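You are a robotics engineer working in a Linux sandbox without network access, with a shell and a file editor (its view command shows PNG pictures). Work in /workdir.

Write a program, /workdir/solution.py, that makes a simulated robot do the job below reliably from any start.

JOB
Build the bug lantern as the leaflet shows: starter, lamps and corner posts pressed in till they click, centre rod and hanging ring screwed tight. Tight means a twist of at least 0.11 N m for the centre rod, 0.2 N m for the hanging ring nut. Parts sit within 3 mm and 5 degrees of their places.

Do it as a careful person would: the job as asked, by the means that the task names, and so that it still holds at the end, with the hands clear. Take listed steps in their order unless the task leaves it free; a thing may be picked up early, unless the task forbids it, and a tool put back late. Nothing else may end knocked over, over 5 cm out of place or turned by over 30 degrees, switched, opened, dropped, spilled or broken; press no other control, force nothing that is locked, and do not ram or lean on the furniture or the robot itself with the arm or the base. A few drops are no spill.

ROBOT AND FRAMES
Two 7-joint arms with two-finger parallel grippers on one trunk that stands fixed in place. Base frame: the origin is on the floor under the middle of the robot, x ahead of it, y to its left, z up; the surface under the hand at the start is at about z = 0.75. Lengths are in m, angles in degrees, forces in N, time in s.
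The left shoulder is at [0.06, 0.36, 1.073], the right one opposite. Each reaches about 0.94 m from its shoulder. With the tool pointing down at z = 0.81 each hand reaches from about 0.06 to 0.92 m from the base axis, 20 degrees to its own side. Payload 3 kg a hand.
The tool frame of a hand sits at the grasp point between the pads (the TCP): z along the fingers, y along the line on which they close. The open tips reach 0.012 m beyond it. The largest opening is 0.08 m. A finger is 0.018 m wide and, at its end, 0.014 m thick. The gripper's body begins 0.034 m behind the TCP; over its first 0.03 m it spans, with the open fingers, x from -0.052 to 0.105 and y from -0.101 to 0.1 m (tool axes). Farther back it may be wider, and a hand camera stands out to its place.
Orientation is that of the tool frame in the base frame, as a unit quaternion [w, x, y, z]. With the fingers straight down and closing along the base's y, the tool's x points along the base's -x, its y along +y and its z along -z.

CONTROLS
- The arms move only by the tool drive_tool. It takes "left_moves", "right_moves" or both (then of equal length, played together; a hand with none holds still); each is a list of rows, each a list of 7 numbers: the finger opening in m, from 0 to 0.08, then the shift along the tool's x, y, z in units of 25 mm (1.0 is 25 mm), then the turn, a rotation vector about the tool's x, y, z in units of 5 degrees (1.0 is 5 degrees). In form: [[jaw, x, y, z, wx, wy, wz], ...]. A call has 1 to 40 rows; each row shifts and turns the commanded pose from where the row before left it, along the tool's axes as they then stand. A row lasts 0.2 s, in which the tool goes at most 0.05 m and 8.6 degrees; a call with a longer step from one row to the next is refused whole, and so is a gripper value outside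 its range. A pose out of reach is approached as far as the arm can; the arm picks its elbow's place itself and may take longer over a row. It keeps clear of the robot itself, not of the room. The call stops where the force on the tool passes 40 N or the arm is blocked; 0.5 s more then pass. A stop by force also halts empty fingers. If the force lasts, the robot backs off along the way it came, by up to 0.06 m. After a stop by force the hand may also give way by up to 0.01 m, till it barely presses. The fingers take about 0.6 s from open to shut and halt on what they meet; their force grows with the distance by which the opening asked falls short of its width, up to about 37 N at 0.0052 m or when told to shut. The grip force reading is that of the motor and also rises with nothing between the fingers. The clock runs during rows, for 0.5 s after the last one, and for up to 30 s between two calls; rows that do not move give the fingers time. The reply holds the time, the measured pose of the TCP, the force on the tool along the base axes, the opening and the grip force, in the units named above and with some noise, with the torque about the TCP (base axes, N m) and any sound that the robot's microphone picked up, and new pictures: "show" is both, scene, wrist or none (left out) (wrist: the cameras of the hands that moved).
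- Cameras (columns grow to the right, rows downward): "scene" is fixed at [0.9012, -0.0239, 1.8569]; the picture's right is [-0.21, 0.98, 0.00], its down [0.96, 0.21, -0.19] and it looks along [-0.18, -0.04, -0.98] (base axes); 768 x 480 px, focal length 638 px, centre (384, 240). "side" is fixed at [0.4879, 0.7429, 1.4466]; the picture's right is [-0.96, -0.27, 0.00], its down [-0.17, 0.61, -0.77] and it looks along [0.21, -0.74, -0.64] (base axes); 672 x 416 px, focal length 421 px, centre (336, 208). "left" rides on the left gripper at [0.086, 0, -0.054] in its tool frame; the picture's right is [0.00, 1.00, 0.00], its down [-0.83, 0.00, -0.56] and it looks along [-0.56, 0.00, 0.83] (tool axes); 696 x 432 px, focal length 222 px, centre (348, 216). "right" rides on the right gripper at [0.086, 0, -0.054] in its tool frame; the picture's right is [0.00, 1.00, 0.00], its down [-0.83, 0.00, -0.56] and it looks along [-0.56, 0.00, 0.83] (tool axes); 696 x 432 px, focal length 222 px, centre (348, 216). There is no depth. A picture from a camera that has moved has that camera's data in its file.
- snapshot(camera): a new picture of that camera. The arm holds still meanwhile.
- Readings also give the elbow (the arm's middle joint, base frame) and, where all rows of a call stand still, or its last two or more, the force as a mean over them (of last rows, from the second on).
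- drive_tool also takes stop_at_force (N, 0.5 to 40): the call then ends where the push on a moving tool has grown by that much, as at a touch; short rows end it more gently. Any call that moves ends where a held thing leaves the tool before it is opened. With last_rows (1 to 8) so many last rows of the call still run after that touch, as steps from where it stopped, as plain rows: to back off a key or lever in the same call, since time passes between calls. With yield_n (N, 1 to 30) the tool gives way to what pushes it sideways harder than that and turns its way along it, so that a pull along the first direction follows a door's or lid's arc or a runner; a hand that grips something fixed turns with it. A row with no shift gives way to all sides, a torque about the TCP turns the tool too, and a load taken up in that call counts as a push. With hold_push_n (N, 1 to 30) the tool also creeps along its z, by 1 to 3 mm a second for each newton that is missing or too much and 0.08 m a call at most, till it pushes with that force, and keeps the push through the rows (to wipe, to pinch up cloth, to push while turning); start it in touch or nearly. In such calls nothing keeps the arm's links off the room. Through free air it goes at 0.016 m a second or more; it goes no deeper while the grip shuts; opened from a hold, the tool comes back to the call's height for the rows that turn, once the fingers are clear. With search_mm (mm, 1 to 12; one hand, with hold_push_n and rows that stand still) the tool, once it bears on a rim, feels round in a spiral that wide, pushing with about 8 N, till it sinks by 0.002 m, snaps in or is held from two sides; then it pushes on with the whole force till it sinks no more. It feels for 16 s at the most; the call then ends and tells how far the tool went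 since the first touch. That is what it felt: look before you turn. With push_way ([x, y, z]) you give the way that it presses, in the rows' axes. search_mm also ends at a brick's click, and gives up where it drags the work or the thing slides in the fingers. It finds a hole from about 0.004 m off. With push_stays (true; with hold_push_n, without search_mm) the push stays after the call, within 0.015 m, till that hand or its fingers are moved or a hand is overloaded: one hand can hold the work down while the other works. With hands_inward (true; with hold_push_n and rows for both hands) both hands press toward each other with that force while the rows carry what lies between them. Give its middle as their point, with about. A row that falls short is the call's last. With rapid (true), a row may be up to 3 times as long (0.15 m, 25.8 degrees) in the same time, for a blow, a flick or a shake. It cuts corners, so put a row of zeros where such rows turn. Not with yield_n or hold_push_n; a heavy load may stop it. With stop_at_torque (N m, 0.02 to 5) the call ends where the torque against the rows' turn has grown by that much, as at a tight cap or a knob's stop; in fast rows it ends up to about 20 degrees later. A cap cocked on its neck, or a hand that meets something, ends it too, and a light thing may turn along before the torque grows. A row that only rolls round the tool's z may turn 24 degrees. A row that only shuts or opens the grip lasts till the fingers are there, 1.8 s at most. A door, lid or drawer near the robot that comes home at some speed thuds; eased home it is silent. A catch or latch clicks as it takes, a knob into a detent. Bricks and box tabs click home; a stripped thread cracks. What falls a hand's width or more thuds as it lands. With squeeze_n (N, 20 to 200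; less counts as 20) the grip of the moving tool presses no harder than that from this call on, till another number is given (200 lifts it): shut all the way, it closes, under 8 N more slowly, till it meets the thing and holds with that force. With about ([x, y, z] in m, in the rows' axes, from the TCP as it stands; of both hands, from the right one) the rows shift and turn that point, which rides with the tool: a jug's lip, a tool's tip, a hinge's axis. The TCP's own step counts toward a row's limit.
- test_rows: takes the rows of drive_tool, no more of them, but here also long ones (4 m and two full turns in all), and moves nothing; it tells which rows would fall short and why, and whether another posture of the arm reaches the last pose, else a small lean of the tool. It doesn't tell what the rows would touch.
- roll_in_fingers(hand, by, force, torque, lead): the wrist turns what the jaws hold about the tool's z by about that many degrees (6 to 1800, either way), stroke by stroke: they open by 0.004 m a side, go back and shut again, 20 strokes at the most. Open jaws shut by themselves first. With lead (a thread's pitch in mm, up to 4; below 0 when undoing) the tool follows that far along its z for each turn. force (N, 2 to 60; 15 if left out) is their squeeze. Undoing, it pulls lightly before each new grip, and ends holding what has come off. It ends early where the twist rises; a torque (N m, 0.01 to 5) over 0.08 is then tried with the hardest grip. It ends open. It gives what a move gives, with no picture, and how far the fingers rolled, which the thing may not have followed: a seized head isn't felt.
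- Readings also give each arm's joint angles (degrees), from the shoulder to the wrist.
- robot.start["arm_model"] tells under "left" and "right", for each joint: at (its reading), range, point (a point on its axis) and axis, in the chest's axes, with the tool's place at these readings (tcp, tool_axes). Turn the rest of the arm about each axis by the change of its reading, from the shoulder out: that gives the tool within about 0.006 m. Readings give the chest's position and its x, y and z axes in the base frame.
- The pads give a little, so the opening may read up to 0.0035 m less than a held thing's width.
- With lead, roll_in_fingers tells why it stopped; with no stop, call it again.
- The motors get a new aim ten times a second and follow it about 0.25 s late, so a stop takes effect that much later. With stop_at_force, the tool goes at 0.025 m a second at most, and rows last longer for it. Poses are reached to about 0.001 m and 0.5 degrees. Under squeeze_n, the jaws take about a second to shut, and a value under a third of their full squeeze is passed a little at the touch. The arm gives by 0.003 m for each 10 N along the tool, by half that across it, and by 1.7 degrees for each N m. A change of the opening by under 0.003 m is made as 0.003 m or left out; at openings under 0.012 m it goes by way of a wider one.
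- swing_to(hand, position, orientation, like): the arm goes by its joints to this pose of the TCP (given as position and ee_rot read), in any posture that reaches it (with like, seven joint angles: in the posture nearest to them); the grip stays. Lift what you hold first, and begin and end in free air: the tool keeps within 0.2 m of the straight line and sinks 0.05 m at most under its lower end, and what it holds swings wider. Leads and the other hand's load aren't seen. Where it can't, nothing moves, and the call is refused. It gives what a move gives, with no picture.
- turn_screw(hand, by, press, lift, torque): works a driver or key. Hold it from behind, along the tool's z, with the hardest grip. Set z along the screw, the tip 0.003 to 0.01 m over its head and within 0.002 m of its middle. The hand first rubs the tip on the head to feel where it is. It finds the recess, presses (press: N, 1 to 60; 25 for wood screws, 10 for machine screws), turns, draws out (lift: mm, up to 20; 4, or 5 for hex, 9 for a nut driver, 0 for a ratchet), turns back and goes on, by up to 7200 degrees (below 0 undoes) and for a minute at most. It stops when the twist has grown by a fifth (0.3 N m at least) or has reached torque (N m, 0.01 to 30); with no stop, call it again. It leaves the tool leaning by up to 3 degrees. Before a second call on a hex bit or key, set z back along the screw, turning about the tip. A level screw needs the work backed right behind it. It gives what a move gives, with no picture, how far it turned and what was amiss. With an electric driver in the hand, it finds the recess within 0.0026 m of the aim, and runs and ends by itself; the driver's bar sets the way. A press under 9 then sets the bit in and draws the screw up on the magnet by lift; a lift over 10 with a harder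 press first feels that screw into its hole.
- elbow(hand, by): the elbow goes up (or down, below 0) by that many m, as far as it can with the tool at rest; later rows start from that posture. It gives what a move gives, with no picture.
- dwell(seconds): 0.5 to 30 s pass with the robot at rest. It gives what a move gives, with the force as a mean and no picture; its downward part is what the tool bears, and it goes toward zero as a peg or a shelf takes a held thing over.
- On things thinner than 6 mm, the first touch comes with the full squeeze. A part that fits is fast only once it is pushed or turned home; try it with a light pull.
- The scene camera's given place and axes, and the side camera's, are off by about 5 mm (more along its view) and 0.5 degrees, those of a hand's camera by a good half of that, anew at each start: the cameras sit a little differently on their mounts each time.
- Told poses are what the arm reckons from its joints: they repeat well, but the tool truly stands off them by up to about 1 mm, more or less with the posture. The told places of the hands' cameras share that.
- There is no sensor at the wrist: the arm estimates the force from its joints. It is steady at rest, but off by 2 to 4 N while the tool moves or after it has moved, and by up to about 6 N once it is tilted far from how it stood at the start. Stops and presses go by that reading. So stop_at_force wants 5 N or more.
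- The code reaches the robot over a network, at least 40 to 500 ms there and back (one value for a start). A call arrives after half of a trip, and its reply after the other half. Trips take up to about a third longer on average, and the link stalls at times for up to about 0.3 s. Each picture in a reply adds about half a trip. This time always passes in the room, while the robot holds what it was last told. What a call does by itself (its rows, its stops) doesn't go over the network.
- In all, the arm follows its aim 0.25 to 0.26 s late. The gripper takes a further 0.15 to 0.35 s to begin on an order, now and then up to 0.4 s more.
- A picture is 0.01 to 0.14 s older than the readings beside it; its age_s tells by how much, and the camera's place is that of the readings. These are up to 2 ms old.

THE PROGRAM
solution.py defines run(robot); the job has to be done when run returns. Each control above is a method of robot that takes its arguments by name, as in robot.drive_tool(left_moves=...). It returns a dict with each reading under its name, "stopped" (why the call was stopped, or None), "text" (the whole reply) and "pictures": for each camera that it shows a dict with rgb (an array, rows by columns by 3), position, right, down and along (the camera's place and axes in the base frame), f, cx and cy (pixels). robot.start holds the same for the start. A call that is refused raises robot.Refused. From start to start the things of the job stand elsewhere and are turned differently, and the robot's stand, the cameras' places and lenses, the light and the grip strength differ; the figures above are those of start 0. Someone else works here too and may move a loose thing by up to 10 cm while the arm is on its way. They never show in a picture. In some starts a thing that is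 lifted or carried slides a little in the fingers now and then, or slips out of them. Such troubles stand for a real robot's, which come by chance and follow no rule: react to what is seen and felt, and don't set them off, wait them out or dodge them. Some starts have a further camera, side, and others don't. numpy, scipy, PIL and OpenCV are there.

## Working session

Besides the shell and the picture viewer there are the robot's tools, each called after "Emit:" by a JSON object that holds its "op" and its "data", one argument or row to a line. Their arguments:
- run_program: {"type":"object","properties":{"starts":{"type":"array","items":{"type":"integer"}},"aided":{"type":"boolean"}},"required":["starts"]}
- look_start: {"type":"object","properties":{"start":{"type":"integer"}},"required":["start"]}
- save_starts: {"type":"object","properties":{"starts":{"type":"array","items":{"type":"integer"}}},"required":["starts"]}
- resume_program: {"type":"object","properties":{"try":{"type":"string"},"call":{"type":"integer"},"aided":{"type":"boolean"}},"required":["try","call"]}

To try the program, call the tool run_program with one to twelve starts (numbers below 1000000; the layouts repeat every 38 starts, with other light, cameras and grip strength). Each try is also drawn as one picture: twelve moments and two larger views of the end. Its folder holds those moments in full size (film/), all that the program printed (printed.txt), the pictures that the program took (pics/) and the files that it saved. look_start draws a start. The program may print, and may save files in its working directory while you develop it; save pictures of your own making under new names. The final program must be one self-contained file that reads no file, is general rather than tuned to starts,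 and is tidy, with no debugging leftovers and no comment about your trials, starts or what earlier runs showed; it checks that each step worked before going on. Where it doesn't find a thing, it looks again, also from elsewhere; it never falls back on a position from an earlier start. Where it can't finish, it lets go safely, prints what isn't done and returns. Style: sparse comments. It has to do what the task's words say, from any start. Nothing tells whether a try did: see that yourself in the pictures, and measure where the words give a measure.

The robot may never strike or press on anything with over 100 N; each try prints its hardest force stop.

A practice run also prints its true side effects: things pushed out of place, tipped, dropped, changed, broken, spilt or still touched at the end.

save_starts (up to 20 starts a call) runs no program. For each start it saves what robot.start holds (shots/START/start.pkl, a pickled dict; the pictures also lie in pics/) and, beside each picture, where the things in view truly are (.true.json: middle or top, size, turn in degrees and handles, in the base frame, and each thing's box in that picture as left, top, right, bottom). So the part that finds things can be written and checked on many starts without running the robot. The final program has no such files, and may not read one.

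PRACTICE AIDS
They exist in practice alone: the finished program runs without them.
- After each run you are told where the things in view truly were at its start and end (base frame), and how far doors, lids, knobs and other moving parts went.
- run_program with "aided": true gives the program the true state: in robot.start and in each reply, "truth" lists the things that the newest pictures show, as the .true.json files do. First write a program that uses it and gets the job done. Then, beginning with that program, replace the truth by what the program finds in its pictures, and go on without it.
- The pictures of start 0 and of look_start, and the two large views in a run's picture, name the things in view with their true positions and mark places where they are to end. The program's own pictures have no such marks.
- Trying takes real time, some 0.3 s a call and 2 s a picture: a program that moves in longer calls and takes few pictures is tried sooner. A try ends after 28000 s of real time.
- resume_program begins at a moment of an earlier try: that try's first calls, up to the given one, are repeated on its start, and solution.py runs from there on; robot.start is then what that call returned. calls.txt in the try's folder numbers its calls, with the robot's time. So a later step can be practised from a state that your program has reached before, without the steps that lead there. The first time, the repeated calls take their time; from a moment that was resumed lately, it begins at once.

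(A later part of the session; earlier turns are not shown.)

```bash
cd /workdir; cat tmp/mock.py tmp/dev.py tmp/truth.py; cat tmp/mock/0.txt | cut -c1-220; cat tmp/mock/4.txt | cut -c1-220
```

```text
# usage: mock.py [render] starts...
exec(open('/workdir/tmp/dev.py').read())
exec(compile(open('/workdir/src/z_dev.py').read(),'/workdir/src/z_dev.py','exec'))
REV={v:k for k,v in TRUE_NAMES.items()}
class Mock:
    class Refused(Exception): pass
    def __init__(s,n,render):
        s.d=pickle.load(open(f'/workdir/shots/{n}/start.pkl','rb'));s.render=render;s.t=0;rng=np.random.default_rng(n)
        W=true_world(n);s.things=[Thing(KINDS[REV.get(k,k)],T) for k,v in W.items() for T in v]
        for t in s.things:
            low=apply(t.place,t.kind.shape.skin)[:,2].min()-TABLE
            t.place=above(t.place,(4 if low>2 else 0)-low)
        mid=(W['rack'][0]+W['tray'][0])[:3,3]/2
        s.things.append(Thing(KINDS['leaflet'],at(mid[0]+rng.uniform(205,240),mid[1]+rng.uniform(20,110),750,rng.uniform(-12,12))))
        tree=cKDTree([p for p in skin_of([(t.kind.shape,t.pose) for t in s.things]) if p[2]>756])
        while 1:
            p=apply(W['tray'][0],[rng.uniform(-110,160),rng.uniform(-150,150),0])
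            T=at(*p[:2],750+4*(p[0]<mid[0]+125),rng.uniform(0,360))@KINDS['hanging ring'].rests[1]
            if tree.query(apply(T,RING.skin))[0].min()>5 and np.abs(apply(inv(W['lantern roof'][0]),p)[:2]).max()>90: break
        s.things.append(Thing(KINDS['hanging ring'],T))
        s.base=[t for t in s.things if t.kind.name=='base'][0]
        s.H={}
        for h in('left','right'):
            H=s.H[h]=Hand(type('R',(),{'start':s.d}),h);H.arm.low,H.arm.high=np.array(s.d['arm_model'][h]['range']).T;H.arm.low[3]=30;H.cmd=H.pose;H.push=0;H.mount=MOUNT@twist(rng.normal(size=6)*[1.8,1.8,3,.2,.2,.2])
        s.start=dict(s.d);s.start['pictures']={h:s.picture(h) for h in s.H};s.start['truth']=s.truth();s.warned=set()
    def truth(s): return [dict(name=TRUE_NAMES.get(t.kind.name,t.kind.name),centre=apply(t.pose,t.kind.shape.middle)/1000,yaw=round(yaw_of(t.pose),1),tilt=round(angle_between(t.pose[:3,2],Z),1)) for t in s.things]
    def picture(s,h):
        H=s.H[h];C=H.pose@MOUNT;rgb=np.full((432,696,3),100,np.uint8)
        if s.render:
            M=H.pose@H.mount;px=np.stack(np.meshgrid(np.arange(696),np.arange(432)),-1).reshape(-1,2)+RNG.uniform(-.4,.4,(696*432,2))
            rays=unit(np.c_[(px-[347.5,215.5])/222,np.ones(len(px))])@M[:3,:3].T
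            B=[(t.kind.shape,t.pose) for t in s.things]+[(PALM,H.pose)]+finger_bodies(H.pose,H.gap)+s.H['left' if h=='right' else 'right'].bodies()
            out=[]
            for r in np.array_split(rays,8):
                d,c,n,o=cast(M[:3,3],r,B);out.append(COLOURS[c]*(0.75+0.3*(n@unit(np.array([-.5,.4,.7]))))[:,None])
            rgb=cv2.GaussianBlur(np.vstack(out).reshape(432,696,3),(0,0),.6).clip(0,255).astype(np.uint8)
        return dict(rgb=rgb,position=C[:3,3]/1000,right=C[:3,0],down=C[:3,1],along=C[:3,2],f=222,cx=348,cy=216)
    def reply(s,stopped=None,**k):
        r=dict(stopped=stopped,text='',time_s=s.t,truth=s.truth(),**k)
        for h,H in s.H.items():
            x,y,z,w=Rotation.from_matrix(H.pose[:3,:3]).as_quat()
            r.update({h+'_position':H.pose[:3,3]/1000,h+'_ee_rot':[w,x,y,z],h+'_joint angles':H.joints,h+'_finger_gap':H.gap/1000,h+'_wrist_force':[0,0,round(1.7*H.push,1)],h+'_torque':[0,0,0],h+'_grasp_force':0})
        return r
    def snapshot(s,camera): s.t+=.4;return dict(pictures={camera:s.picture(camera)},truth=s.truth())
    def test_rows(s,**k): return dict(text='')
    def dwell(s,**k): return s.reply()
    def roll_in_fingers(s,**k): return s.reply()
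    def swing_to(s,hand,position,orientation,like):
        note('WARN swing');H=s.H[hand];H.joints=np.array(like);H.cmd=H.pose=H.arm.forward(H.joints[None])[0][0];return s.reply()
    def warn(s,*a):
        if a[:3] not in s.warned: s.warned.add(a[:3]);note('WARN',*a)
    def drive_tool(s,**k):
        h='left' if 'left_moves' in k else 'right';H=s.H[h];O=s.H['left' if h=='right' else 'right'];rows=k[h+'_moves'];assert 0<len(rows)<=40;s.t+=.6;heard={}
        for row in rows:
            assert all(type(v) is float for v in row) and 0<=row[0]<=.08
            d=np.r_[np.array(row[1:4])*25,np.array(row[4:])*5];assert np.linalg.norm(d[:3])<=50 and np.linalg.norm(d[3:])<=(8.6 if d[:5].any() else 24)
            s.t+=max(.2,np.linalg.norm(d[:3])/25*('stop_at_force' in k))
            jaw=row[0]*1000
            if jaw!=H.jaw: s.t+=.8
            H.jaw=jaw
            if H.part and jaw>H.gap:
                p=H.part;H.part=None
                if p.holder is H:
                    p.put(p.pose)
                    for seat in p.kind.seats:
                        if np.linalg.norm((s.base.pose@seat-p.pose)[:2,3])<3: p.put(min((s.base.pose@above(seat,-6*(p.kind.name=='centre rod'))@S for S in p.kind.turns),key=lambda T:apart(T,p.pose)[1]));break
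                    else:
                        if p is not s.base: s.warn('released off seat',p.kind.name,h)
            if not H.part and jaw<1:
                dist,p,spot=min(((np.linalg.norm(apply(t.pose,[sp.x,0,sp.z])-H.pose[:3,3]),t,sp) for t in s.things for sp in t.kind.spots if any(abs((t.pose@S)[:3,1]@H.pose[:3,1])>.66 for S in sp.spins)),key=lambda a:a[0])
                if dist<20:
                    y=max(((p.pose@S)[:3,1] for S in spot.spins),key=lambda y:y@H.pose[:3,1]);P=p.pose
                    if spot.spins is not ROUND: P=spun(P,H.pose[:3,3],unit(np.cross(y,H.pose[:3,1])),angle_between(y,H.pose[:3,1]))
                    P=shift(-H.pose[:3,1]*((apply(P,[spot.x,0,spot.z])-H.pose[:3,3])@H.pose[:3,1]))@P
                    p.put(P,H);H.part=p;H.gap=spot.width;p.clicked=False
            if not H.part: H.gap=jaw
            if not d.any(): continue
            H.cmd=H.cmd@twist(d);T=H.cmd;H.push=0
            if H.part and H.part.holder is H and H.part is not s.base:
                P=T@H.part.place
                for seat in H.part.kind.seats:
                    e=(P-s.base.pose@seat)[:3,3]+[0,0,7*(H.part.kind.fastening=='screw' and 'stop_at_force' not in k)]
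                    if np.linalg.norm(e[:2])<2.5 and e[2]<0: H.push=-e[2];T=above(T,H.push);break
                if H.push>9 and not H.part.clicked: heard={'heard':'snap'};H.part.clicked=True
            q,miss=H.arm.solve(T[None],H.joints);H.joints=q[0];H.pose=H.arm.forward(q)[0][0]
            if miss[0]>2: s.warn('short',h,round(s.t/10),miss.round(),H.joints.round())
            for t in s.things:
                if t is not H.part and np.linalg.norm(t.pose[:3,3]-H.pose[:3,3])<450:
                    pts=skin_of([(t.kind.shape,t.pose)]);r=room(pts,H.pose,H.gap)
                    if r<-0.3: s.warn('hand hits',h,t.kind.name,round(r,1))
            if min(headroom(H.pose,H.gap))<0: s.warn('table',h,0)
            r=room(skin_of(O.bodies())[::3],H.pose,H.gap,30)
            if r<5: s.warn('hands meet',h,round(s.t/10),round(r,1))
            if 'stop_at_force' in k and H.push>2: H.cmd=H.pose;H.push=0;return s.reply('stopped: force')
        return s.reply(**heard)
render=sys.argv[1]=='render'
if not render:
    def truest(kind,T,taken=()):
        c=[t.pose@S for t in M.things if t.kind.name==kind.name and not any(alike(kind,t.pose,S,10,180) for S in taken) for S in (kind.turns if T is not None else [UP])]
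        return c[0] if T is None else min(c,key=lambda P:sum(apart(P,T)))
    search=lambda kind,views,region,others,taken=(),count=8:(truest(kind,None,taken),1.)
    settle=lambda kind,T,views,others,sigma:(truest(kind,T),1.)
    def fit(shape,T,*a,**k):
        kind=[k for k in KINDS.values() if k.shape is shape][0];return truest(kind,T),.8,None
    calibrate=lambda *a:None
    joined=lambda b:b[0][0]
    screw_trial=lambda *a:None
for n in sys.argv[1+render:]:
    LOG=open(f'/workdir/tmp/mock/{n}.txt','w');W0=time.time()
    M=Mock(int(n),render);dev_run(M,files=False);LOG.close()
    L=open(f'/workdir/tmp/mock/{n}.txt').read().splitlines()
    print(n,'meets',sum('MEET' in l for l in L),'skews',[l.split('skew')[1].split()[0] for l in L if 'PICK' in l and 'skew 0' not in l],L[-1][:150] if L[-1] else L[-2][:150],flush=True)
    for l in L:
        if 'WARN' in l or 'SETBACK' in l: print('    ',l[:170])
import sys,pickle,glob,time
for _f in sorted(glob.glob('/workdir/src/[a-f]_*.py')): exec(compile(open(_f).read(),_f,'exec'))
np.set_printoptions(precision=2,suppress=True,linewidth=200)
class Eye:
    def __init__(s,t=(0,0,0),r=(0,0,0)): s.mount=MOUNT@twist(np.r_[t,r]);s.wood=None
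def load(f,eyes=None):
    V=[]
    eyes=eyes or {'left':Eye(),'right':Eye()}
    for p in pickle.load(open(f'/workdir/runs/{f}/views.pkl','rb')):
        v=View(p,eyes.get(p['h']) or Eye(),1000*p['gap'] if 'gap' in p else None);v.rgb=p['rgb'];v.raw=p;V.append(v)
    return V
def E3(): return {'left':Eye([1.09,-0.14,5.56],[-0.015,0.305,-0.06]),'right':Eye([1.63,5.13,2.2],[-0.16,0.316,0.095])}
def overlay(v,bodies,others=[],size=700,pad=12,focus=None,blocked=True,gamma=0.65):
    P=[]
    for i,(s,T) in enumerate(bodies):
        e,st,w=outline(v,s,T,[b for j,b in enumerate(bodies) if j!=i]+others+(v.blockers if blocked else []),3000)
        if len(e): P.append(np.c_[v.project(apply(T,e[:,0])),w])
    P=np.vstack(P) if P else np.array([[348,216,1.]])
    Q=P[:,:2] if focus is None else v.project(focus)
    c=(Q.min(0)+Q.max(0))/2;r=(Q.max(0)-Q.min(0)).max()/2+pad;k=size/2/r
    M=np.array([[k,0,size/2-k*c[0]],[0,k,size/2-k*c[1]]])
    im=cv2.warpAffine(v.rgb[:,:,::-1],M,(size,size),flags=cv2.INTER_CUBIC);im=(255*(im/255.)**gamma).astype(np.uint8)
    for x,y,w in P:
        q=M@[x,y,1];cv2.circle(im,(int(q[0]*8),int(q[1]*8)),9,(0,0,255) if w>0.9 else (255,0,255) if w>0.5 else (255,255,0),-1,cv2.LINE_AA,3)
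    return im
def sheet(ims,cols=2,f='/workdir/tmp/a.jpg'):
    ims=list(ims)
    while len(ims)%cols: ims.append(ims[0]*0)
    cv2.imwrite(f,np.vstack([np.hstack(ims[i:i+cols]) for i in range(0,len(ims),cols)]),[1,90])
def at(x,y,z,yaw=0): return shift(x,y,z)@turn(Z,yaw)
import truth as tr
SH={'bug lantern base':BASE,'guard panel':PANEL,'wire grid':GRID,'lantern roof':ROOF,'corner post':POST,'violet lamp':LAMP,'lamp starter':STARTER,'centre rod':ROD}
def true_pose(t):
    h=t['size'][2]*500;T=at(*np.array(t['centre'])*1000,t['yaw'])
    return T@turn(Y,t['tilt'])@shift(0,0,-h)
def true_world(s):
    Tr=tr.truth(s);W={k:[true_pose(t) for t in v] for k,v in Tr.items()}
    g=min(W['wire grid'],key=lambda T:T[1,3]);p=max(W['corner post'],key=lambda T:T[1,3]);W['rack']=[g@inv(RACK_SLOTS['wire grid'][0])];W['tray']=[W['centre rod'][0]@inv(ROD_SLOT)]
    return W
SH.update(rack=RACK,tray=TRAY)
def start_views(s,cal=True):
    d=pickle.load(open(f'/workdir/shots/{s}/start.pkl','rb'));V={}
    for h,p in d['pictures'].items():
        v=V[h]=View(p,Eye(),80 if h in('left','right') else None);v.rgb=p['rgb']
        if v.gap and cal:
            T,q,H=fit(PAIR80,v.tool,[v],[],[3,3,3,.1,.1,.1],about=v.camera,blocked=False);v.source.mount=inv(T)@v.camera
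    return d,V
PAIR80=finger_pair(80)
import json,glob,pickle
def truth(s):
    T={};seen=[]
    for f in sorted(glob.glob(f'/workdir/shots/{s}/pics/*.true.json')):
        for t in json.load(open(f))['things']:
            k=(t['name'],tuple(t['centre']))
            if k not in seen:
                seen.append(k);T.setdefault(t['name'],[]).append(t)
    return T
if __name__=='__main__':
  for s in range(40):
    T=truth(s)
    f=lambda t:'%.3f,%.3f,%.3f/%d/%d'%(*t['centre'],t['yaw'],t['tilt'])
    g=lambda t:'%.3f,%.3f/%d'%(*t['centre'][:2],t['yaw'])
    print(s,'B',g(T['bug lantern base'][0]),'G',g(min(T['wire grid'],key=lambda t:t['centre'][1])),'R',g(T['lantern roof'][0]),'S',f(T['lamp starter'][0]),'rod',g(T['centre rod'][0]),'L',*[f(t) for t in T['violet lamp']])
    0     0    2   seek base 1.00 [753.  -1. 750.] z[  0   0 100] yaw -80.0 ERR [0. 0. 0.] tilt 0.0/0.0 yaw -80.0/-80.0
    0     0    2   refit base 1.00 [753.  -1. 750.] z[  0   0 100] yaw -80.0 ERR [0. 0. 0.] tilt 0.0/0.0 yaw -80.0/-80.0
    0     2    2     #1 l drive 7  [650. 279. 990.] q [  7  13   1 114   0  53   8] F [0, 0, 0.0] T [0, 0, 0] gap 80.0/0  
    0     2    2   view 0 left
    0     5    2     #3 l drive 9  [800. 329. 990.] q [ 3 40 -1 72  0 68  2] F [0, 0, 0.0] T [0, 0, 0] gap 80.0/0  
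    0     5    2   view 1 left
    0     8    2     #5 l drive 12  [730.  89. 990.] q [20 36  3 79 -2 65 23] F [0, 0, 0.0] T [0, 0, 0] gap 80.0/0  
    0     8    2   view 2 left
    1    12    2     #7 l drive 13  [ 560.  380. 1040.] q [  3  -6  -6 130  -1  56  -2] F [0, 0, 0.0] T [0, 0, 0] gap 80.0/0  
    1    14    2     #8 r drive 8  [ 650. -281.  990.] q [  5  13   2 114  -1  53   8] F [0, 0, 0.0] T [0, 0, 0] gap 80.0/0  
    1    14    2   view 3 right
    1    17    2     #10 r drive 9  [ 800. -331.  990.] q [ 2 40  1 72  0 68  2] F [0, 0, 0.0] T [0, 0, 0] gap 80.0/0  
    1    17    2   view 4 right
    1    20    2     #12 r drive 12  [730. -91. 990.] q [19 36  4 79 -3 65 23] F [0, 0, 0.0] T [0, 0, 0] gap 80.0/0  
    1    20    2   view 5 right
    1    24    3     #14 r drive 13  [ 560. -380. 1040.] q [  2  -6  -4 130  -1  56  -2] F [0, 0, 0.0] T [0, 0, 0] gap 80.0/0  
    1    24    3   seek base 1.00 [753.  -1. 750.] z[  0   0 100] yaw -80.0 ERR [0. 0. 0.] tilt 0.0/0.0 yaw -80.0/-80.0
    1    24    3   refit base 1.00 [753.  -1. 750.] z[  0   0 100] yaw -80.0 ERR [0. 0. 0.] tilt 0.0/0.0 yaw -80.0/-80.0
    1    24    3   refit base 1.00 [753.  -1. 750.] z[  0   0 100] yaw -80.0 ERR [0. 0. 0.] tilt 0.0/0.0 yaw -80.0/-80.0
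    1    24    3 mount left [0.0, 0.0, 0.0, 0.0, 0.0, 0.0]
    1    24    3 mount right [0.0, 0.0, 0.0, 0.0, 0.0, 0.0]
    1    24    3   seek rack 1.00 [710. 280. 750.] z[  0   0 100] yaw 0.0 ERR [0. 0. 0.] tilt 0.0/0.0 yaw 0.0/0.0
    1    24    3   refit rack 1.00 [710. 280. 750.] z[  0   0 100] yaw 0.0 ERR [0. 0. 0.] tilt 0.0/0.0 yaw 0.0/0.0
    1    24    3   seek tray 1.00 [ 710. -280.  750.] z[  0   0 100] yaw 0.0 ERR [0. 0. 0.] tilt 0.0/0.0 yaw 0.0/0.0
    1    24    3   refit tray 1.00 [ 710. -280.  750.] z[  0   0 100] yaw 0.0 ERR [0. 0. 0.] tilt 0.0/0.0 yaw 0.0/0.0
    1    24    3   seek leaflet 1.00 [937.3  44.3 750. ] z[  0   0 100] yaw -11.0 ERR [0. 0. 0.] tilt 0.0/0.0 yaw -11.0/-11.0
    1    24    3   refit leaflet 1.00 [937.3  44.3 750. ] z[  0   0 100] yaw -11.0 ERR [0. 0. 0.] tilt 0.0/0.0 yaw -11.0/-11.0
    1    24    3   seek roof 1.00 [ 685. -212.  754.] z[  0   0 100] yaw 0.0 ERR [0. 0. 0.] tilt 0.0/0.0 yaw 0.0/0.0
    1    24    3   refit roof 1.00 [ 685. -212.  754.] z[  0   0 100] yaw 0.0 ERR [0. 0. 0.] tilt 0.0/0.0 yaw 0.0/0.0
    1    24    3   seek lamp 1.00 [ 867.7 -447.3  759.8] z[79 62 -3] yaw -142.0 ERR [0. 0. 0.] tilt 92.0/92.0 yaw -142.0/-142.0
    1    24    3   refit lamp 1.00 [ 867.7 -447.3  759.8] z[79 62 -3] yaw -142.0 ERR [0. 0. 0.] tilt 92.0/92.0 yaw -142.0/-142.0
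    1    24    3   seek lamp 1.00 [ 807. -427.  754.] z[  0   0 100] yaw -85.0 ERR [0. 0. 0.] tilt 0.0/0.0 yaw -85.0/-85.0
    1    24    3   refit lamp 1.00 [ 807. -427.  754.] z[  0   0 100] yaw -85.0 ERR [0. 0. 0.] tilt 0.0/0.0 yaw -85.0/-85.0
< truncated lines 211-498 >
...it leaflet 1.00 [998.  66. 750.] z[  0   0 100] yaw 11.4 ERR [0. 0. 0.] tilt 0.0/0.0 yaw 11.4/11.4
    1    24  140   seek roof 1.00 [ 735. -212.  754.] z[  0   0 100] yaw 0.0 ERR [0. 0. 0.] tilt 0.0/0.0 yaw 0.0/0.0
    1    24  140   refit roof 1.00 [ 735. -212.  754.] z[  0   0 100] yaw 0.0 ERR [0. 0. 0.] tilt 0.0/0.0 yaw 0.0/0.0
    1    24  140   seek lamp 1.00 [ 848.3 -491.6  759.8] z[-100    9   -3] yaw -5.0 ERR [0. 0. 0.] tilt 92.0/92.0 yaw -5.0/-5.0
    1    24  141   refit lamp 1.00 [ 848.3 -491.6  759.8] z[-100    9   -3] yaw -5.0 ERR [0. 0. 0.] tilt 92.0/92.0 yaw -5.0/-5.0
    1    24  141   seek lamp 1.00 [ 941.1 -367.7  759.8] z[ 21 -98  -3] yaw 102.0 ERR [0. 0. 0.] tilt 92.0/92.0 yaw 102.0/102.0
    1    24  141   refit lamp 1.00 [ 941.1 -367.7  759.8] z[ 21 -98  -3] yaw 102.0 ERR [0. 0. 0.] tilt 92.0/92.0 yaw 102.0/102.0
    1    24  141   seek starter 1.00 [ 670. -405.  754.] z[  0   0 100] yaw 0.0 ERR [0. 0. 0.] tilt 0.0/0.0 yaw 0.0/0.0
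    1    24  141   refit starter 1.00 [ 670. -405.  754.] z[  0   0 100] yaw 0.0 ERR [0. 0. 0.] tilt 0.0/0.0 yaw 0.0/0.0
    1    24  141   seek hanging ring 1.00 [ 905.  -348.2  762.1] z[16 99  0] yaw 80.6 ERR [0. 0. 0.] tilt 90.0/90.0 yaw 80.6/80.6
    1    24  141   refit hanging ring 1.00 [ 905.  -348.2  762.1] z[16 99  0] yaw 80.6 ERR [0. 0. 0.] tilt 90.0/90.0 yaw 80.6/80.6
    1    24  141 PICK base right spot(28,45,w67) at [28.  0. 45.] along [  -0.   -0. -100.] x [100.   0.   0.] skew 0 cost 1.5 lean 0 [ 25.  61.   0.  64.  -0.  55. -63.]
    1    29  141     #15 r drive 22  [755. -36. 850.] q [ 18  56  12  65 -11  60 -58] F [0, 0, 0.0] T [0, 0, 0] gap 80.0/0  
    1    29  141   view 6 right
    1    29  141   refit base 1.00 [756.  -8. 750.] z[  0   0 100] yaw -92.0 ERR [0. 0. 0.] tilt 0.0/0.0 yaw -92.0/-92.0
    1    29  141     #17 test 
    1    31  141     #18 r drive 1  [755. -36. 850.] q [ 18  56  12  65 -11  60 -58] F [0, 0, 0.0] T [0, 0, 0] gap 79.0/0  
    1    32  141     #19 r drive 1  [755. -36. 840.] q [ 18  57  12  65 -11  59 -58] F [0, 0, 0.0] T [0, 0, 0] gap 79.0/0  
    1    35  141     #20 r drive 2 {'stop_at_force': 8} [755. -36. 795.] q [ 18  62  11  63 -12  56 -58] F [0, 0, 0.0] T [0, 0, 0] gap 79.0/0  
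    1    36  141     #21 r drive 1  [755. -36. 795.] q [ 18  62  11  63 -12  56 -58] F [0, 0, 0.0] T [0, 0, 0] gap 67.0/0  
    1    38  141     #22 r drive 6  [705. -28. 795.] q [ 18  53  12  81 -13  48 -56] F [0, 0, 0.0] T [0, 0, 0] gap 67.0/0  
    1    40  141     #23 r drive 1  [705. -28. 795.] q [ 18  53  12  81 -13  48 -56] F [0, 0, 0.0] T [0, 0, 0] gap 77.0/0  
    1    41  141     #24 r drive 4  [705. -28. 855.] q [ 17  47  13  82 -12  53 -57] F [0, 0, 0.0] T [0, 0, 0] gap 77.0/0  
    1    41  141   view 7 right
    1    41  141   refit base 1.00 [705.   0. 750.] z[  0   0 100] yaw -90.0 ERR [0. 0. 0.] tilt 0.0/0.0 yaw -90.0/-90.0
    2    41  141 PICK centre rod right spot(0,134,w5) at [  0.   0. 134.] along [  -0.    0. -100.] x [-50. -87.   0.] skew 0 cost 2.3 lean 0 [  3.  63.   0.  47.  -0.  71. -57.]
    2    46  142     #26 r drive 16  [ 855. -325.  943.] q [  0  60   5  43  -5  77 -56] F [0, 0, 0.0] T [0, 0, 0] gap 80.0/0  
    2    46  142   view 8 right
    2    46  142   refit tray 1.00 [ 760. -280.  750.] z[  0   0 100] yaw 0.0 ERR [0. 0. 0.] tilt 0.0/0.0 yaw 0.0/0.0
    2    46  142     #28 test 
    2    48  142     #29 r drive 1  [ 855. -325.  943.] q [  0  60   5  43  -5  77 -56] F [0, 0, 0.0] T [0, 0, 0] gap 17.0/0  
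    2    49  142     #30 r drive 1  [ 855. -325.  933.] q [  0  61   5  44  -5  76 -56] F [0, 0, 0.0] T [0, 0, 0] gap 17.0/0  
    2    51  142     #31 r drive 2 {'stop_at_force': 8} [ 855. -325.  888.] q [  0  63   5  47  -5  71 -56] F [0, 0, 0.0] T [0, 0, 0] gap 17.0/0  
    2    53  142     #32 r drive 1  [ 855. -325.  888.] q [  0  63   5  47  -5  71 -56] F [0, 0, 0.0] T [0, 0, 0] gap 5.0/0  
    2    53  142 PLACE centre rod right [ 0.  0. 36.] early 0 cost 1.3 lean 0 room 12.0 [ 29.  43.   0.  77.  -0.  60. -91.]
    2    57  142     #33 r drive 16  [705.   0. 945.] q [ 17  43  18  75 -13  64 -84] F [0, 0, 0.0] T [0, 0, 0] gap 5.0/0  
    2    61  142     #34 l drive 17  [590.  199.2 950. ] q [ 15   6   1 136  53  26 -90] F [0, 0, 0.0] T [0, 0, 0] gap 80.0/0  
    2    61  142   view 9 right
    2    61  142   view 10 left
    2    61  142   refit base 1.00 [705.   0. 750.] z[  0   0 100] yaw -90.0 ERR [0. 0. 0.] tilt 0.0/0.0 yaw -90.0/-90.0
    2    61  142   watcher [ 0.  0.  0. -0. -0. -0.] 1.0
    2    61  142   sight 0.80 [-0.  0.  0. -0.  0. -0.] ERR [0. 0. 0.] tilt 0.0/0.0 yaw 60.0/60.0
    2    61  142   sight 0.80 [-0.  0.  0. -0.  0. -0.] ERR [0. 0. 0.] tilt 0.0/0.0 yaw 60.0/60.0
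    2    61  142   line up [ -0.   0. -25.] 0.0
    2    63  142     #37 r drive 3  [705.   0. 933.] q [ 17  44  18  76 -14  62 -84] F [0, 0, 0.0] T [0, 0, 0] gap 5.0/0  
    2    64  142     #38 r drive 1 {'stop_at_force': 6} [705.   0. 920.] q [ 17  45  17  76 -14  61 -84] F [0, 0, 0.0] T [0, 0, 0] gap 5.0/0 stopped: force 
    2    64  142   lowered -0.0
    3    69  142     #39 r drive 24  [705.  -0. 919.] q [ 39  44 -13  76  11  61  84] F [0, 0, 0.0] T [0, 0, 0] gap 5.0/0  
    3    71  142     #40 r drive 1  [705.  -0. 919.] q [ 39  44 -13  76  11  61  84] F [0, 0, 0.0] T [0, 0, 0] gap 15.0/0  
    3    72  142     #41 r drive 3  [705.  -0. 964.] q [ 39  41 -14  74  10  65  84] F [0, 0, 0.0] T [0, 0, 0] gap 15.0/0  
    3    72  142   view 11 right
    3    72  142   view 12 left
    3    72  142 DONE centre rod q 0.80 [ 0.  0.  0. -0. -0.  0.] ERR [0. 0. 0.] tilt 0.0/0.0 yaw 60.0/-120.0
    3    72  143 PICK starter right spot(0,31,w20.8) at [ 0.  0. 31.] along [  0.  26. -97.] x [ 0. 97. 26.] skew 0 cost 2.2 lean 15 [-15.  38.   9. 110.  17.  36.  68.]
    3    78  143     #44 r drive 18  [ 670. -405.  840.] q [ 10  33 -18 110  35  46  58] F [0, 0, 0.0] T [0, 0, 0] gap 80.0/0  
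    3    78  143   view 13 right
    3    78  143   refit starter 1.00 [ 670. -405.  754.] z[  0   0 100] yaw 0.0 ERR [0. 0. 0.] tilt 0.0/0.0 yaw 0.0/0.0
    3    78  143     #46 test 
    3    80  143     #47 r drive 1  [ 670. -405.  840.] q [ 10  33 -18 110  35  46  58] F [0, 0, 0.0] T [0, 0, 0] gap 32.8/0  
    3    81  143     #48 r drive 1  [ 670. -405.  830.] q [ 10  34 -18 110  36  45  57] F [0, 0, 0.0] T [0, 0, 0] gap 32.8/0  
    3    83  143     #49 r drive 1 {'stop_at_force': 8} [ 670. -405.  785.] q [  9  39 -16 108  39  42  55] F [0, 0, 0.0] T [0, 0, 0] gap 32.8/0  
    3    85  143     #50 r drive 1  [ 670. -405.  785.] q [  9  39 -16 108  39  42  55] F [0, 0, 0.0] T [0, 0, 0] gap 20.8/0  
    3    85  143 PLACE starter right [  0. -48.  30.] early 0 cost 3.6 lean 15 room 3.4 [  40.   44.   -8.   97.  -14.   34. -104.]
    4    93  143     #51 r drive 40  [677.5 -74.  988.9] q [ 22  25   5  97 -14  54 -74] F [0, 0, 0.0] T [0, 0, 0] gap 20.8/0  
    4    96  143     #52 r drive 13  [657.  -0. 842.] q [ 26  40   8  96 -29  40 -96] F [0, 0, 0.0] T [0, 0, 0] gap 20.8/0  
    4    96  143   view 14 right
    4    96  143   view 15 left
    4    96  143   refit base 1.00 [705.   0. 750.] z[  0   0 100] yaw -90.0 ERR [0. 0. 0.] tilt 0.0/0.0 yaw -90.0/-90.0
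    4    96  143   watcher [ 0.  0.  0. -0. -0. -0.] 1.0
    4    96  143   sight 0.80 [-0.  0.  0.  0.  0.  0.] ERR [0. 0. 0.] tilt 0.0/0.0 yaw -120.0/-120.0
    4    96  143   sight 0.80 [-0.  0.  0.  0.  0.  0.] ERR [0. 0. 0.] tilt 0.0/0.0 yaw -120.0/-120.0
    4    96  143   line up [ -0.   0. -31.] 0.0
    4    98  143     #55 r drive 3  [657.   0. 830.] q [ 27  42   7  96 -29  39 -96] F [0, 0, 0.0] T [0, 0, 0] gap 20.8/0  
    4   100  143     #56 r drive 1 {'stop_at_force': 6} [657.   0. 811.] q [ 27  44   7  96 -30  37 -95] F [0, 0, 0.0] T [0, 0, 0] gap 20.8/0 stopped: force 
    4   100  143   lowered 0.0
    4   101  143     #57 r drive 2  [657.   0. 811.] q [ 27  44   7  96 -30  37 -95] F [0, 0, np.float64(5.1)] T [0, 0, 0] gap 20.8/0  
    4   102  143     #58 r drive 2  [657.   0. 811.] q [ 27  44   7  96 -30  37 -95] F [0, 0, np.float64(10.2)] T [0, 0, 0] gap 20.8/0  
    4   103  143     #59 r drive 2  [657.   0. 811.] q [ 27  44   7  96 -30  37 -95] F [0, 0, np.float64(15.3)] T [0, 0, 0] gap 20.8/0  
    4   104  143     #60 r drive 2  [657.   0. 811.] q [ 27  44   7  96 -30  37 -95] F [0, 0, np.float64(20.4)] T [0, 0, 0] gap 20.8/0  {'heard': 'snap'}
    4   105  143     #61 r drive 1  [657.   0. 811.] q [ 27  44   7  96 -30  37 -95] F [0, 0, 0.0] T [0, 0, 0] gap 20.8/0  
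    4   106  143     #62 r drive 1  [657.   0. 811.] q [ 27  44   7  96 -30  37 -95] F [0, 0, 0.0] T [0, 0, 0] gap 30.8/0  
    4   108  144     #63 r drive 3  [657.  -0. 856.] q [ 26  39   8  97 -29  41 -97] F [0, 0, 0.0] T [0, 0, 0] gap 30.8/0  
    4   108  144   view 16 right
    4   108  144   view 17 left
    4   108  144 DONE starter q 0.80 [0. 0. 0. 0. 0. 0.] ERR [0. 0. 0.] tilt 0.0/0.0 yaw -120.0/-120.0
    5   108  145 PICK lamp right spot(0,42,w27) at [-11.9   0.   41.6] along [ 71.   0. -71.] x [-71.   0. -71.] skew 0 cost 8.1 lean 47 [ -19.   60.   11.   97.    1.  -22. -194.]
    5   115  145     #66 r drive 27  [ 806.5 -487.9  825.3] q [ -14   52    2  101  -15  -20 -172] F [0, 0, 0.0] T [0, 0, 0] gap 80.0/0  
    5   115  145   view 18 right
    5   115  145   refit lamp 1.00 [ 848.3 -491.6  759.8] z[-100    9   -3] yaw -5.0 ERR [0. 0. 0.] tilt 92.0/92.0 yaw -5.0/-5.0
    6   115  145     #68 test 
    6   117  145     #69 r drive 1  [ 806.5 -487.9  825.3] q [ -14   52    2  101  -15  -20 -172] F [0, 0, 0.0] T [0, 0, 0] gap 39.0/0  
    6   118  145     #70 r drive 1  [ 806.5 -487.9  815.3] q [ -14   53    1  100  -15  -20 -172] F [0, 0, 0.0] T [0, 0, 0] gap 39.0/0  
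    6   120  145     #71 r drive 1 {'stop_at_force': 8} [ 806.4 -487.9  770.3] q [ -13   59    1   96  -14  -23 -173] F [0, 0, 0.0] T [0, 0, 0] gap 39.0/0  
    6   122  145     #72 r drive 1  [ 806.4 -487.9  770.3] q [ -13   59    1   96  -14  -23 -173] F [0, 0, 0.0] T [0, 0, 0] gap 27.0/0  
    6   122  145 PLACE lamp right [34.  0. 30.] early 0 cost 4.2 lean 45 room 2.8 [  -2.   50.   26.   94.   44.   36. -112.]
    6   129  145     #73 r drive 30  [705.  -45.9 854.6] q [  -6   47   31   96   39   35 -107] F [0, 0, 0.0] T [0, 0, 0] gap 27.0/0  
    6   129  145   view 19 right
    6   129  145   view 20 left
    6   129  145   refit base 1.00 [705.   0. 750.] z[  0   0 100] yaw -90.0 ERR [0. 0. 0.] tilt 0.0/0.0 yaw -90.0/-90.0
    6   129  145   watcher [ 0.  0.  0. -0. -0. -0.] 1.0
    6   129  145   sight 0.80 [-0.  0.  0.  0. -0. -0.] ERR [0. 0. 0.] tilt 0.0/0.0 yaw 90.0/90.0
    6   129  145   sight 0.80 [-0.  0.  0.  0. -0. -0.] ERR [0. 0. 0.] tilt 0.0/0.0 yaw 90.0/90.0
    6   129  145   line up [  0.  -0. -33.] 0.0
    6   131  145     #76 r drive 3  [705.  -45.9 842.6] q [  -6   49   31   95   39   35 -108] F [0, 0, 0.0] T [0, 0, 0] gap 27.0/0  
    6   132  145     #77 r drive 1 {'stop_at_force': 6} [705.  -45.9 821.6] q [  -5   51   31   94   39   34 -109] F [0, 0, 0.0] T [0, 0, 0] gap 27.0/0 stopped: force 
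    6   132  145   lowered 0.0
    6   133  145     #78 r drive 2  [705.  -45.9 821.6] q [  -5   51   31   94   39   34 -109] F [0, 0, np.float64(5.1)] T [0, 0, 0] gap 27.0/0  
    6   134  145     #79 r drive 2  [705.  -45.9 821.6] q [  -5   51   31   94   39   34 -109] F [0, 0, np.float64(10.2)] T [0, 0, 0] gap 27.0/0  
    6   135  145     #80 r drive 2  [705.  -45.9 821.6] q [  -5   51   31   94   39   34 -109] F [0, 0, np.float64(15.3)] T [0, 0, 0] gap 27.0/0  
    6   136  145     #81 r drive 2  [705.  -45.9 821.6] q [  -5   51   31   94   39   34 -109] F [0, 0, np.float64(20.4)] T [0, 0, 0] gap 27.0/0  {'heard': 'snap'}
    6   137  145     #82 r drive 1  [705.  -45.9 821.6] q [  -5   51   31   94   39   34 -109] F [0, 0, 0.0] T [0, 0, 0] gap 27.0/0  
    6   138  145     #83 r drive 1  [705.  -45.9 821.6] q [  -5   51   31   94   39   34 -109] F [0, 0, 0.0] T [0, 0, 0] gap 37.0/0  
    6   140  146     #84 r drive 4  [705.  -45.9 866.6] q [  -6   46   31   96   39   36 -106] F [0, 0, 0.0] T [0, 0, 0] gap 37.0/0  
    6   140  146   view 21 right
    6   140  146   view 22 left
    6   140  146 DONE lamp q 0.80 [0. 0. 0. 0. 0. 0.] ERR [0. 0. 0.] tilt 0.0/0.0 yaw 90.0/90.0
    8   140  147 SETBACK: there is no way to take the lamp
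    8   142  147     #87 l drive 2  [590.  199.2 950. ] q [ 15   6   1 136  53  26 -90] F [0, 0, 0.0] T [0, 0, 0] gap 80.0/0  
    8   143  147     #88 r drive 2  [705.  -45.9 866.6] q [  -6   46   31   96   39   36 -106] F [0, 0, 0.0] T [0, 0, 0] gap 37.0/0  
    9   143  148 SETBACK: there is no way to take the lamp
    9   144  148     #89 l drive 2  [590.  199.2 950. ] q [ 15   6   1 136  53  26 -90] F [0, 0, 0.0] T [0, 0, 0] gap 80.0/0  
    9   145  148     #90 r drive 2  [705.  -45.9 866.6] q [  -6   46   31   96   39   36 -106] F [0, 0, 0.0] T [0, 0, 0] gap 37.0/0  
   10   145  149 SETBACK: there is no way to take the lamp
   10   146  149     #91 l drive 2  [590.  199.2 950. ] q [ 15   6   1 136  53  26 -90] F [0, 0, 0.0] T [0, 0, 0] gap 80.0/0  
   10   147  149     #92 r drive 2  [705.  -45.9 866.6] q [  -6   46   31   96   39   36 -106] F [0, 0, 0.0] T [0, 0, 0] gap 37.0/0  
   11   147  151 SETBACK: there is no way to take the lamp
   11   148  151     #93 l drive 2  [590.  199.2 950. ] q [ 15   6   1 136  53  26 -90] F [0, 0, 0.0] T [0, 0, 0] gap 80.0/0  
   11   149  151     #94 r drive 2  [705.  -45.9 866.6] q [  -6   46   31   96   39   36 -106] F [0, 0, 0.0] T [0, 0, 0] gap 37.0/0  
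   12   149  152 SETBACK: there is no way to take the lamp
   12   150  152     #95 l drive 2  [590.  199.2 950. ] q [ 15   6   1 136  53  26 -90] F [0, 0, 0.0] T [0, 0, 0] gap 80.0/0  
   12   151  152     #96 r drive 2  [705.  -45.9 866.6] q [  -6   46   31   96   39   36 -106] F [0, 0, 0.0] T [0, 0, 0] gap 37.0/0  
   14   151  153 SETBACK: there is no way to take the lamp
   14   152  153     #97 l drive 2  [590.  199.2 950. ] q [ 15   6   1 136  53  26 -90] F [0, 0, 0.0] T [0, 0, 0] gap 80.0/0  
   14   153  153     #98 r drive 2  [705.  -45.9 866.6] q [  -6   46   31   96   39   36 -106] F [0, 0, 0.0] T [0, 0, 0] gap 37.0/0  
   15   153  154 SETBACK: there is no way to take the lamp
   15   154  154     #99 l drive 2  [590.  199.2 950. ] q [ 15   6   1 136  53  26 -90] F [0, 0, 0.0] T [0, 0, 0] gap 80.0/0  
   15   155  154     #100 r drive 2  [705.  -45.9 866.6] q [  -6   46   31   96   39   36 -106] F [0, 0, 0.0] T [0, 0, 0] gap 37.0/0  
   16   155  156 SETBACK: there is no way to take the lamp
   16   155  156 CRASH Traceback (most recent call last):
  File "/workdir/src/z_dev.py", line 179, in dev_run
    job.build()
    ~~~~~~~~~^^
  File "/workdir/src/f_job.py", line 396, in build
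    self.persist(lambda: self.install(part), lambda: part.done)
    ~~~~~~~~~~~~^^^^^^^^^^^^^^^^^^^^^^^^^^^^^^^^^^^^^^^^^^^^^^^
  File "/workdir/src/f_job.py", line 389, in persist
    raise Setback('too many setbacks')
Setback: too many setbacks
```

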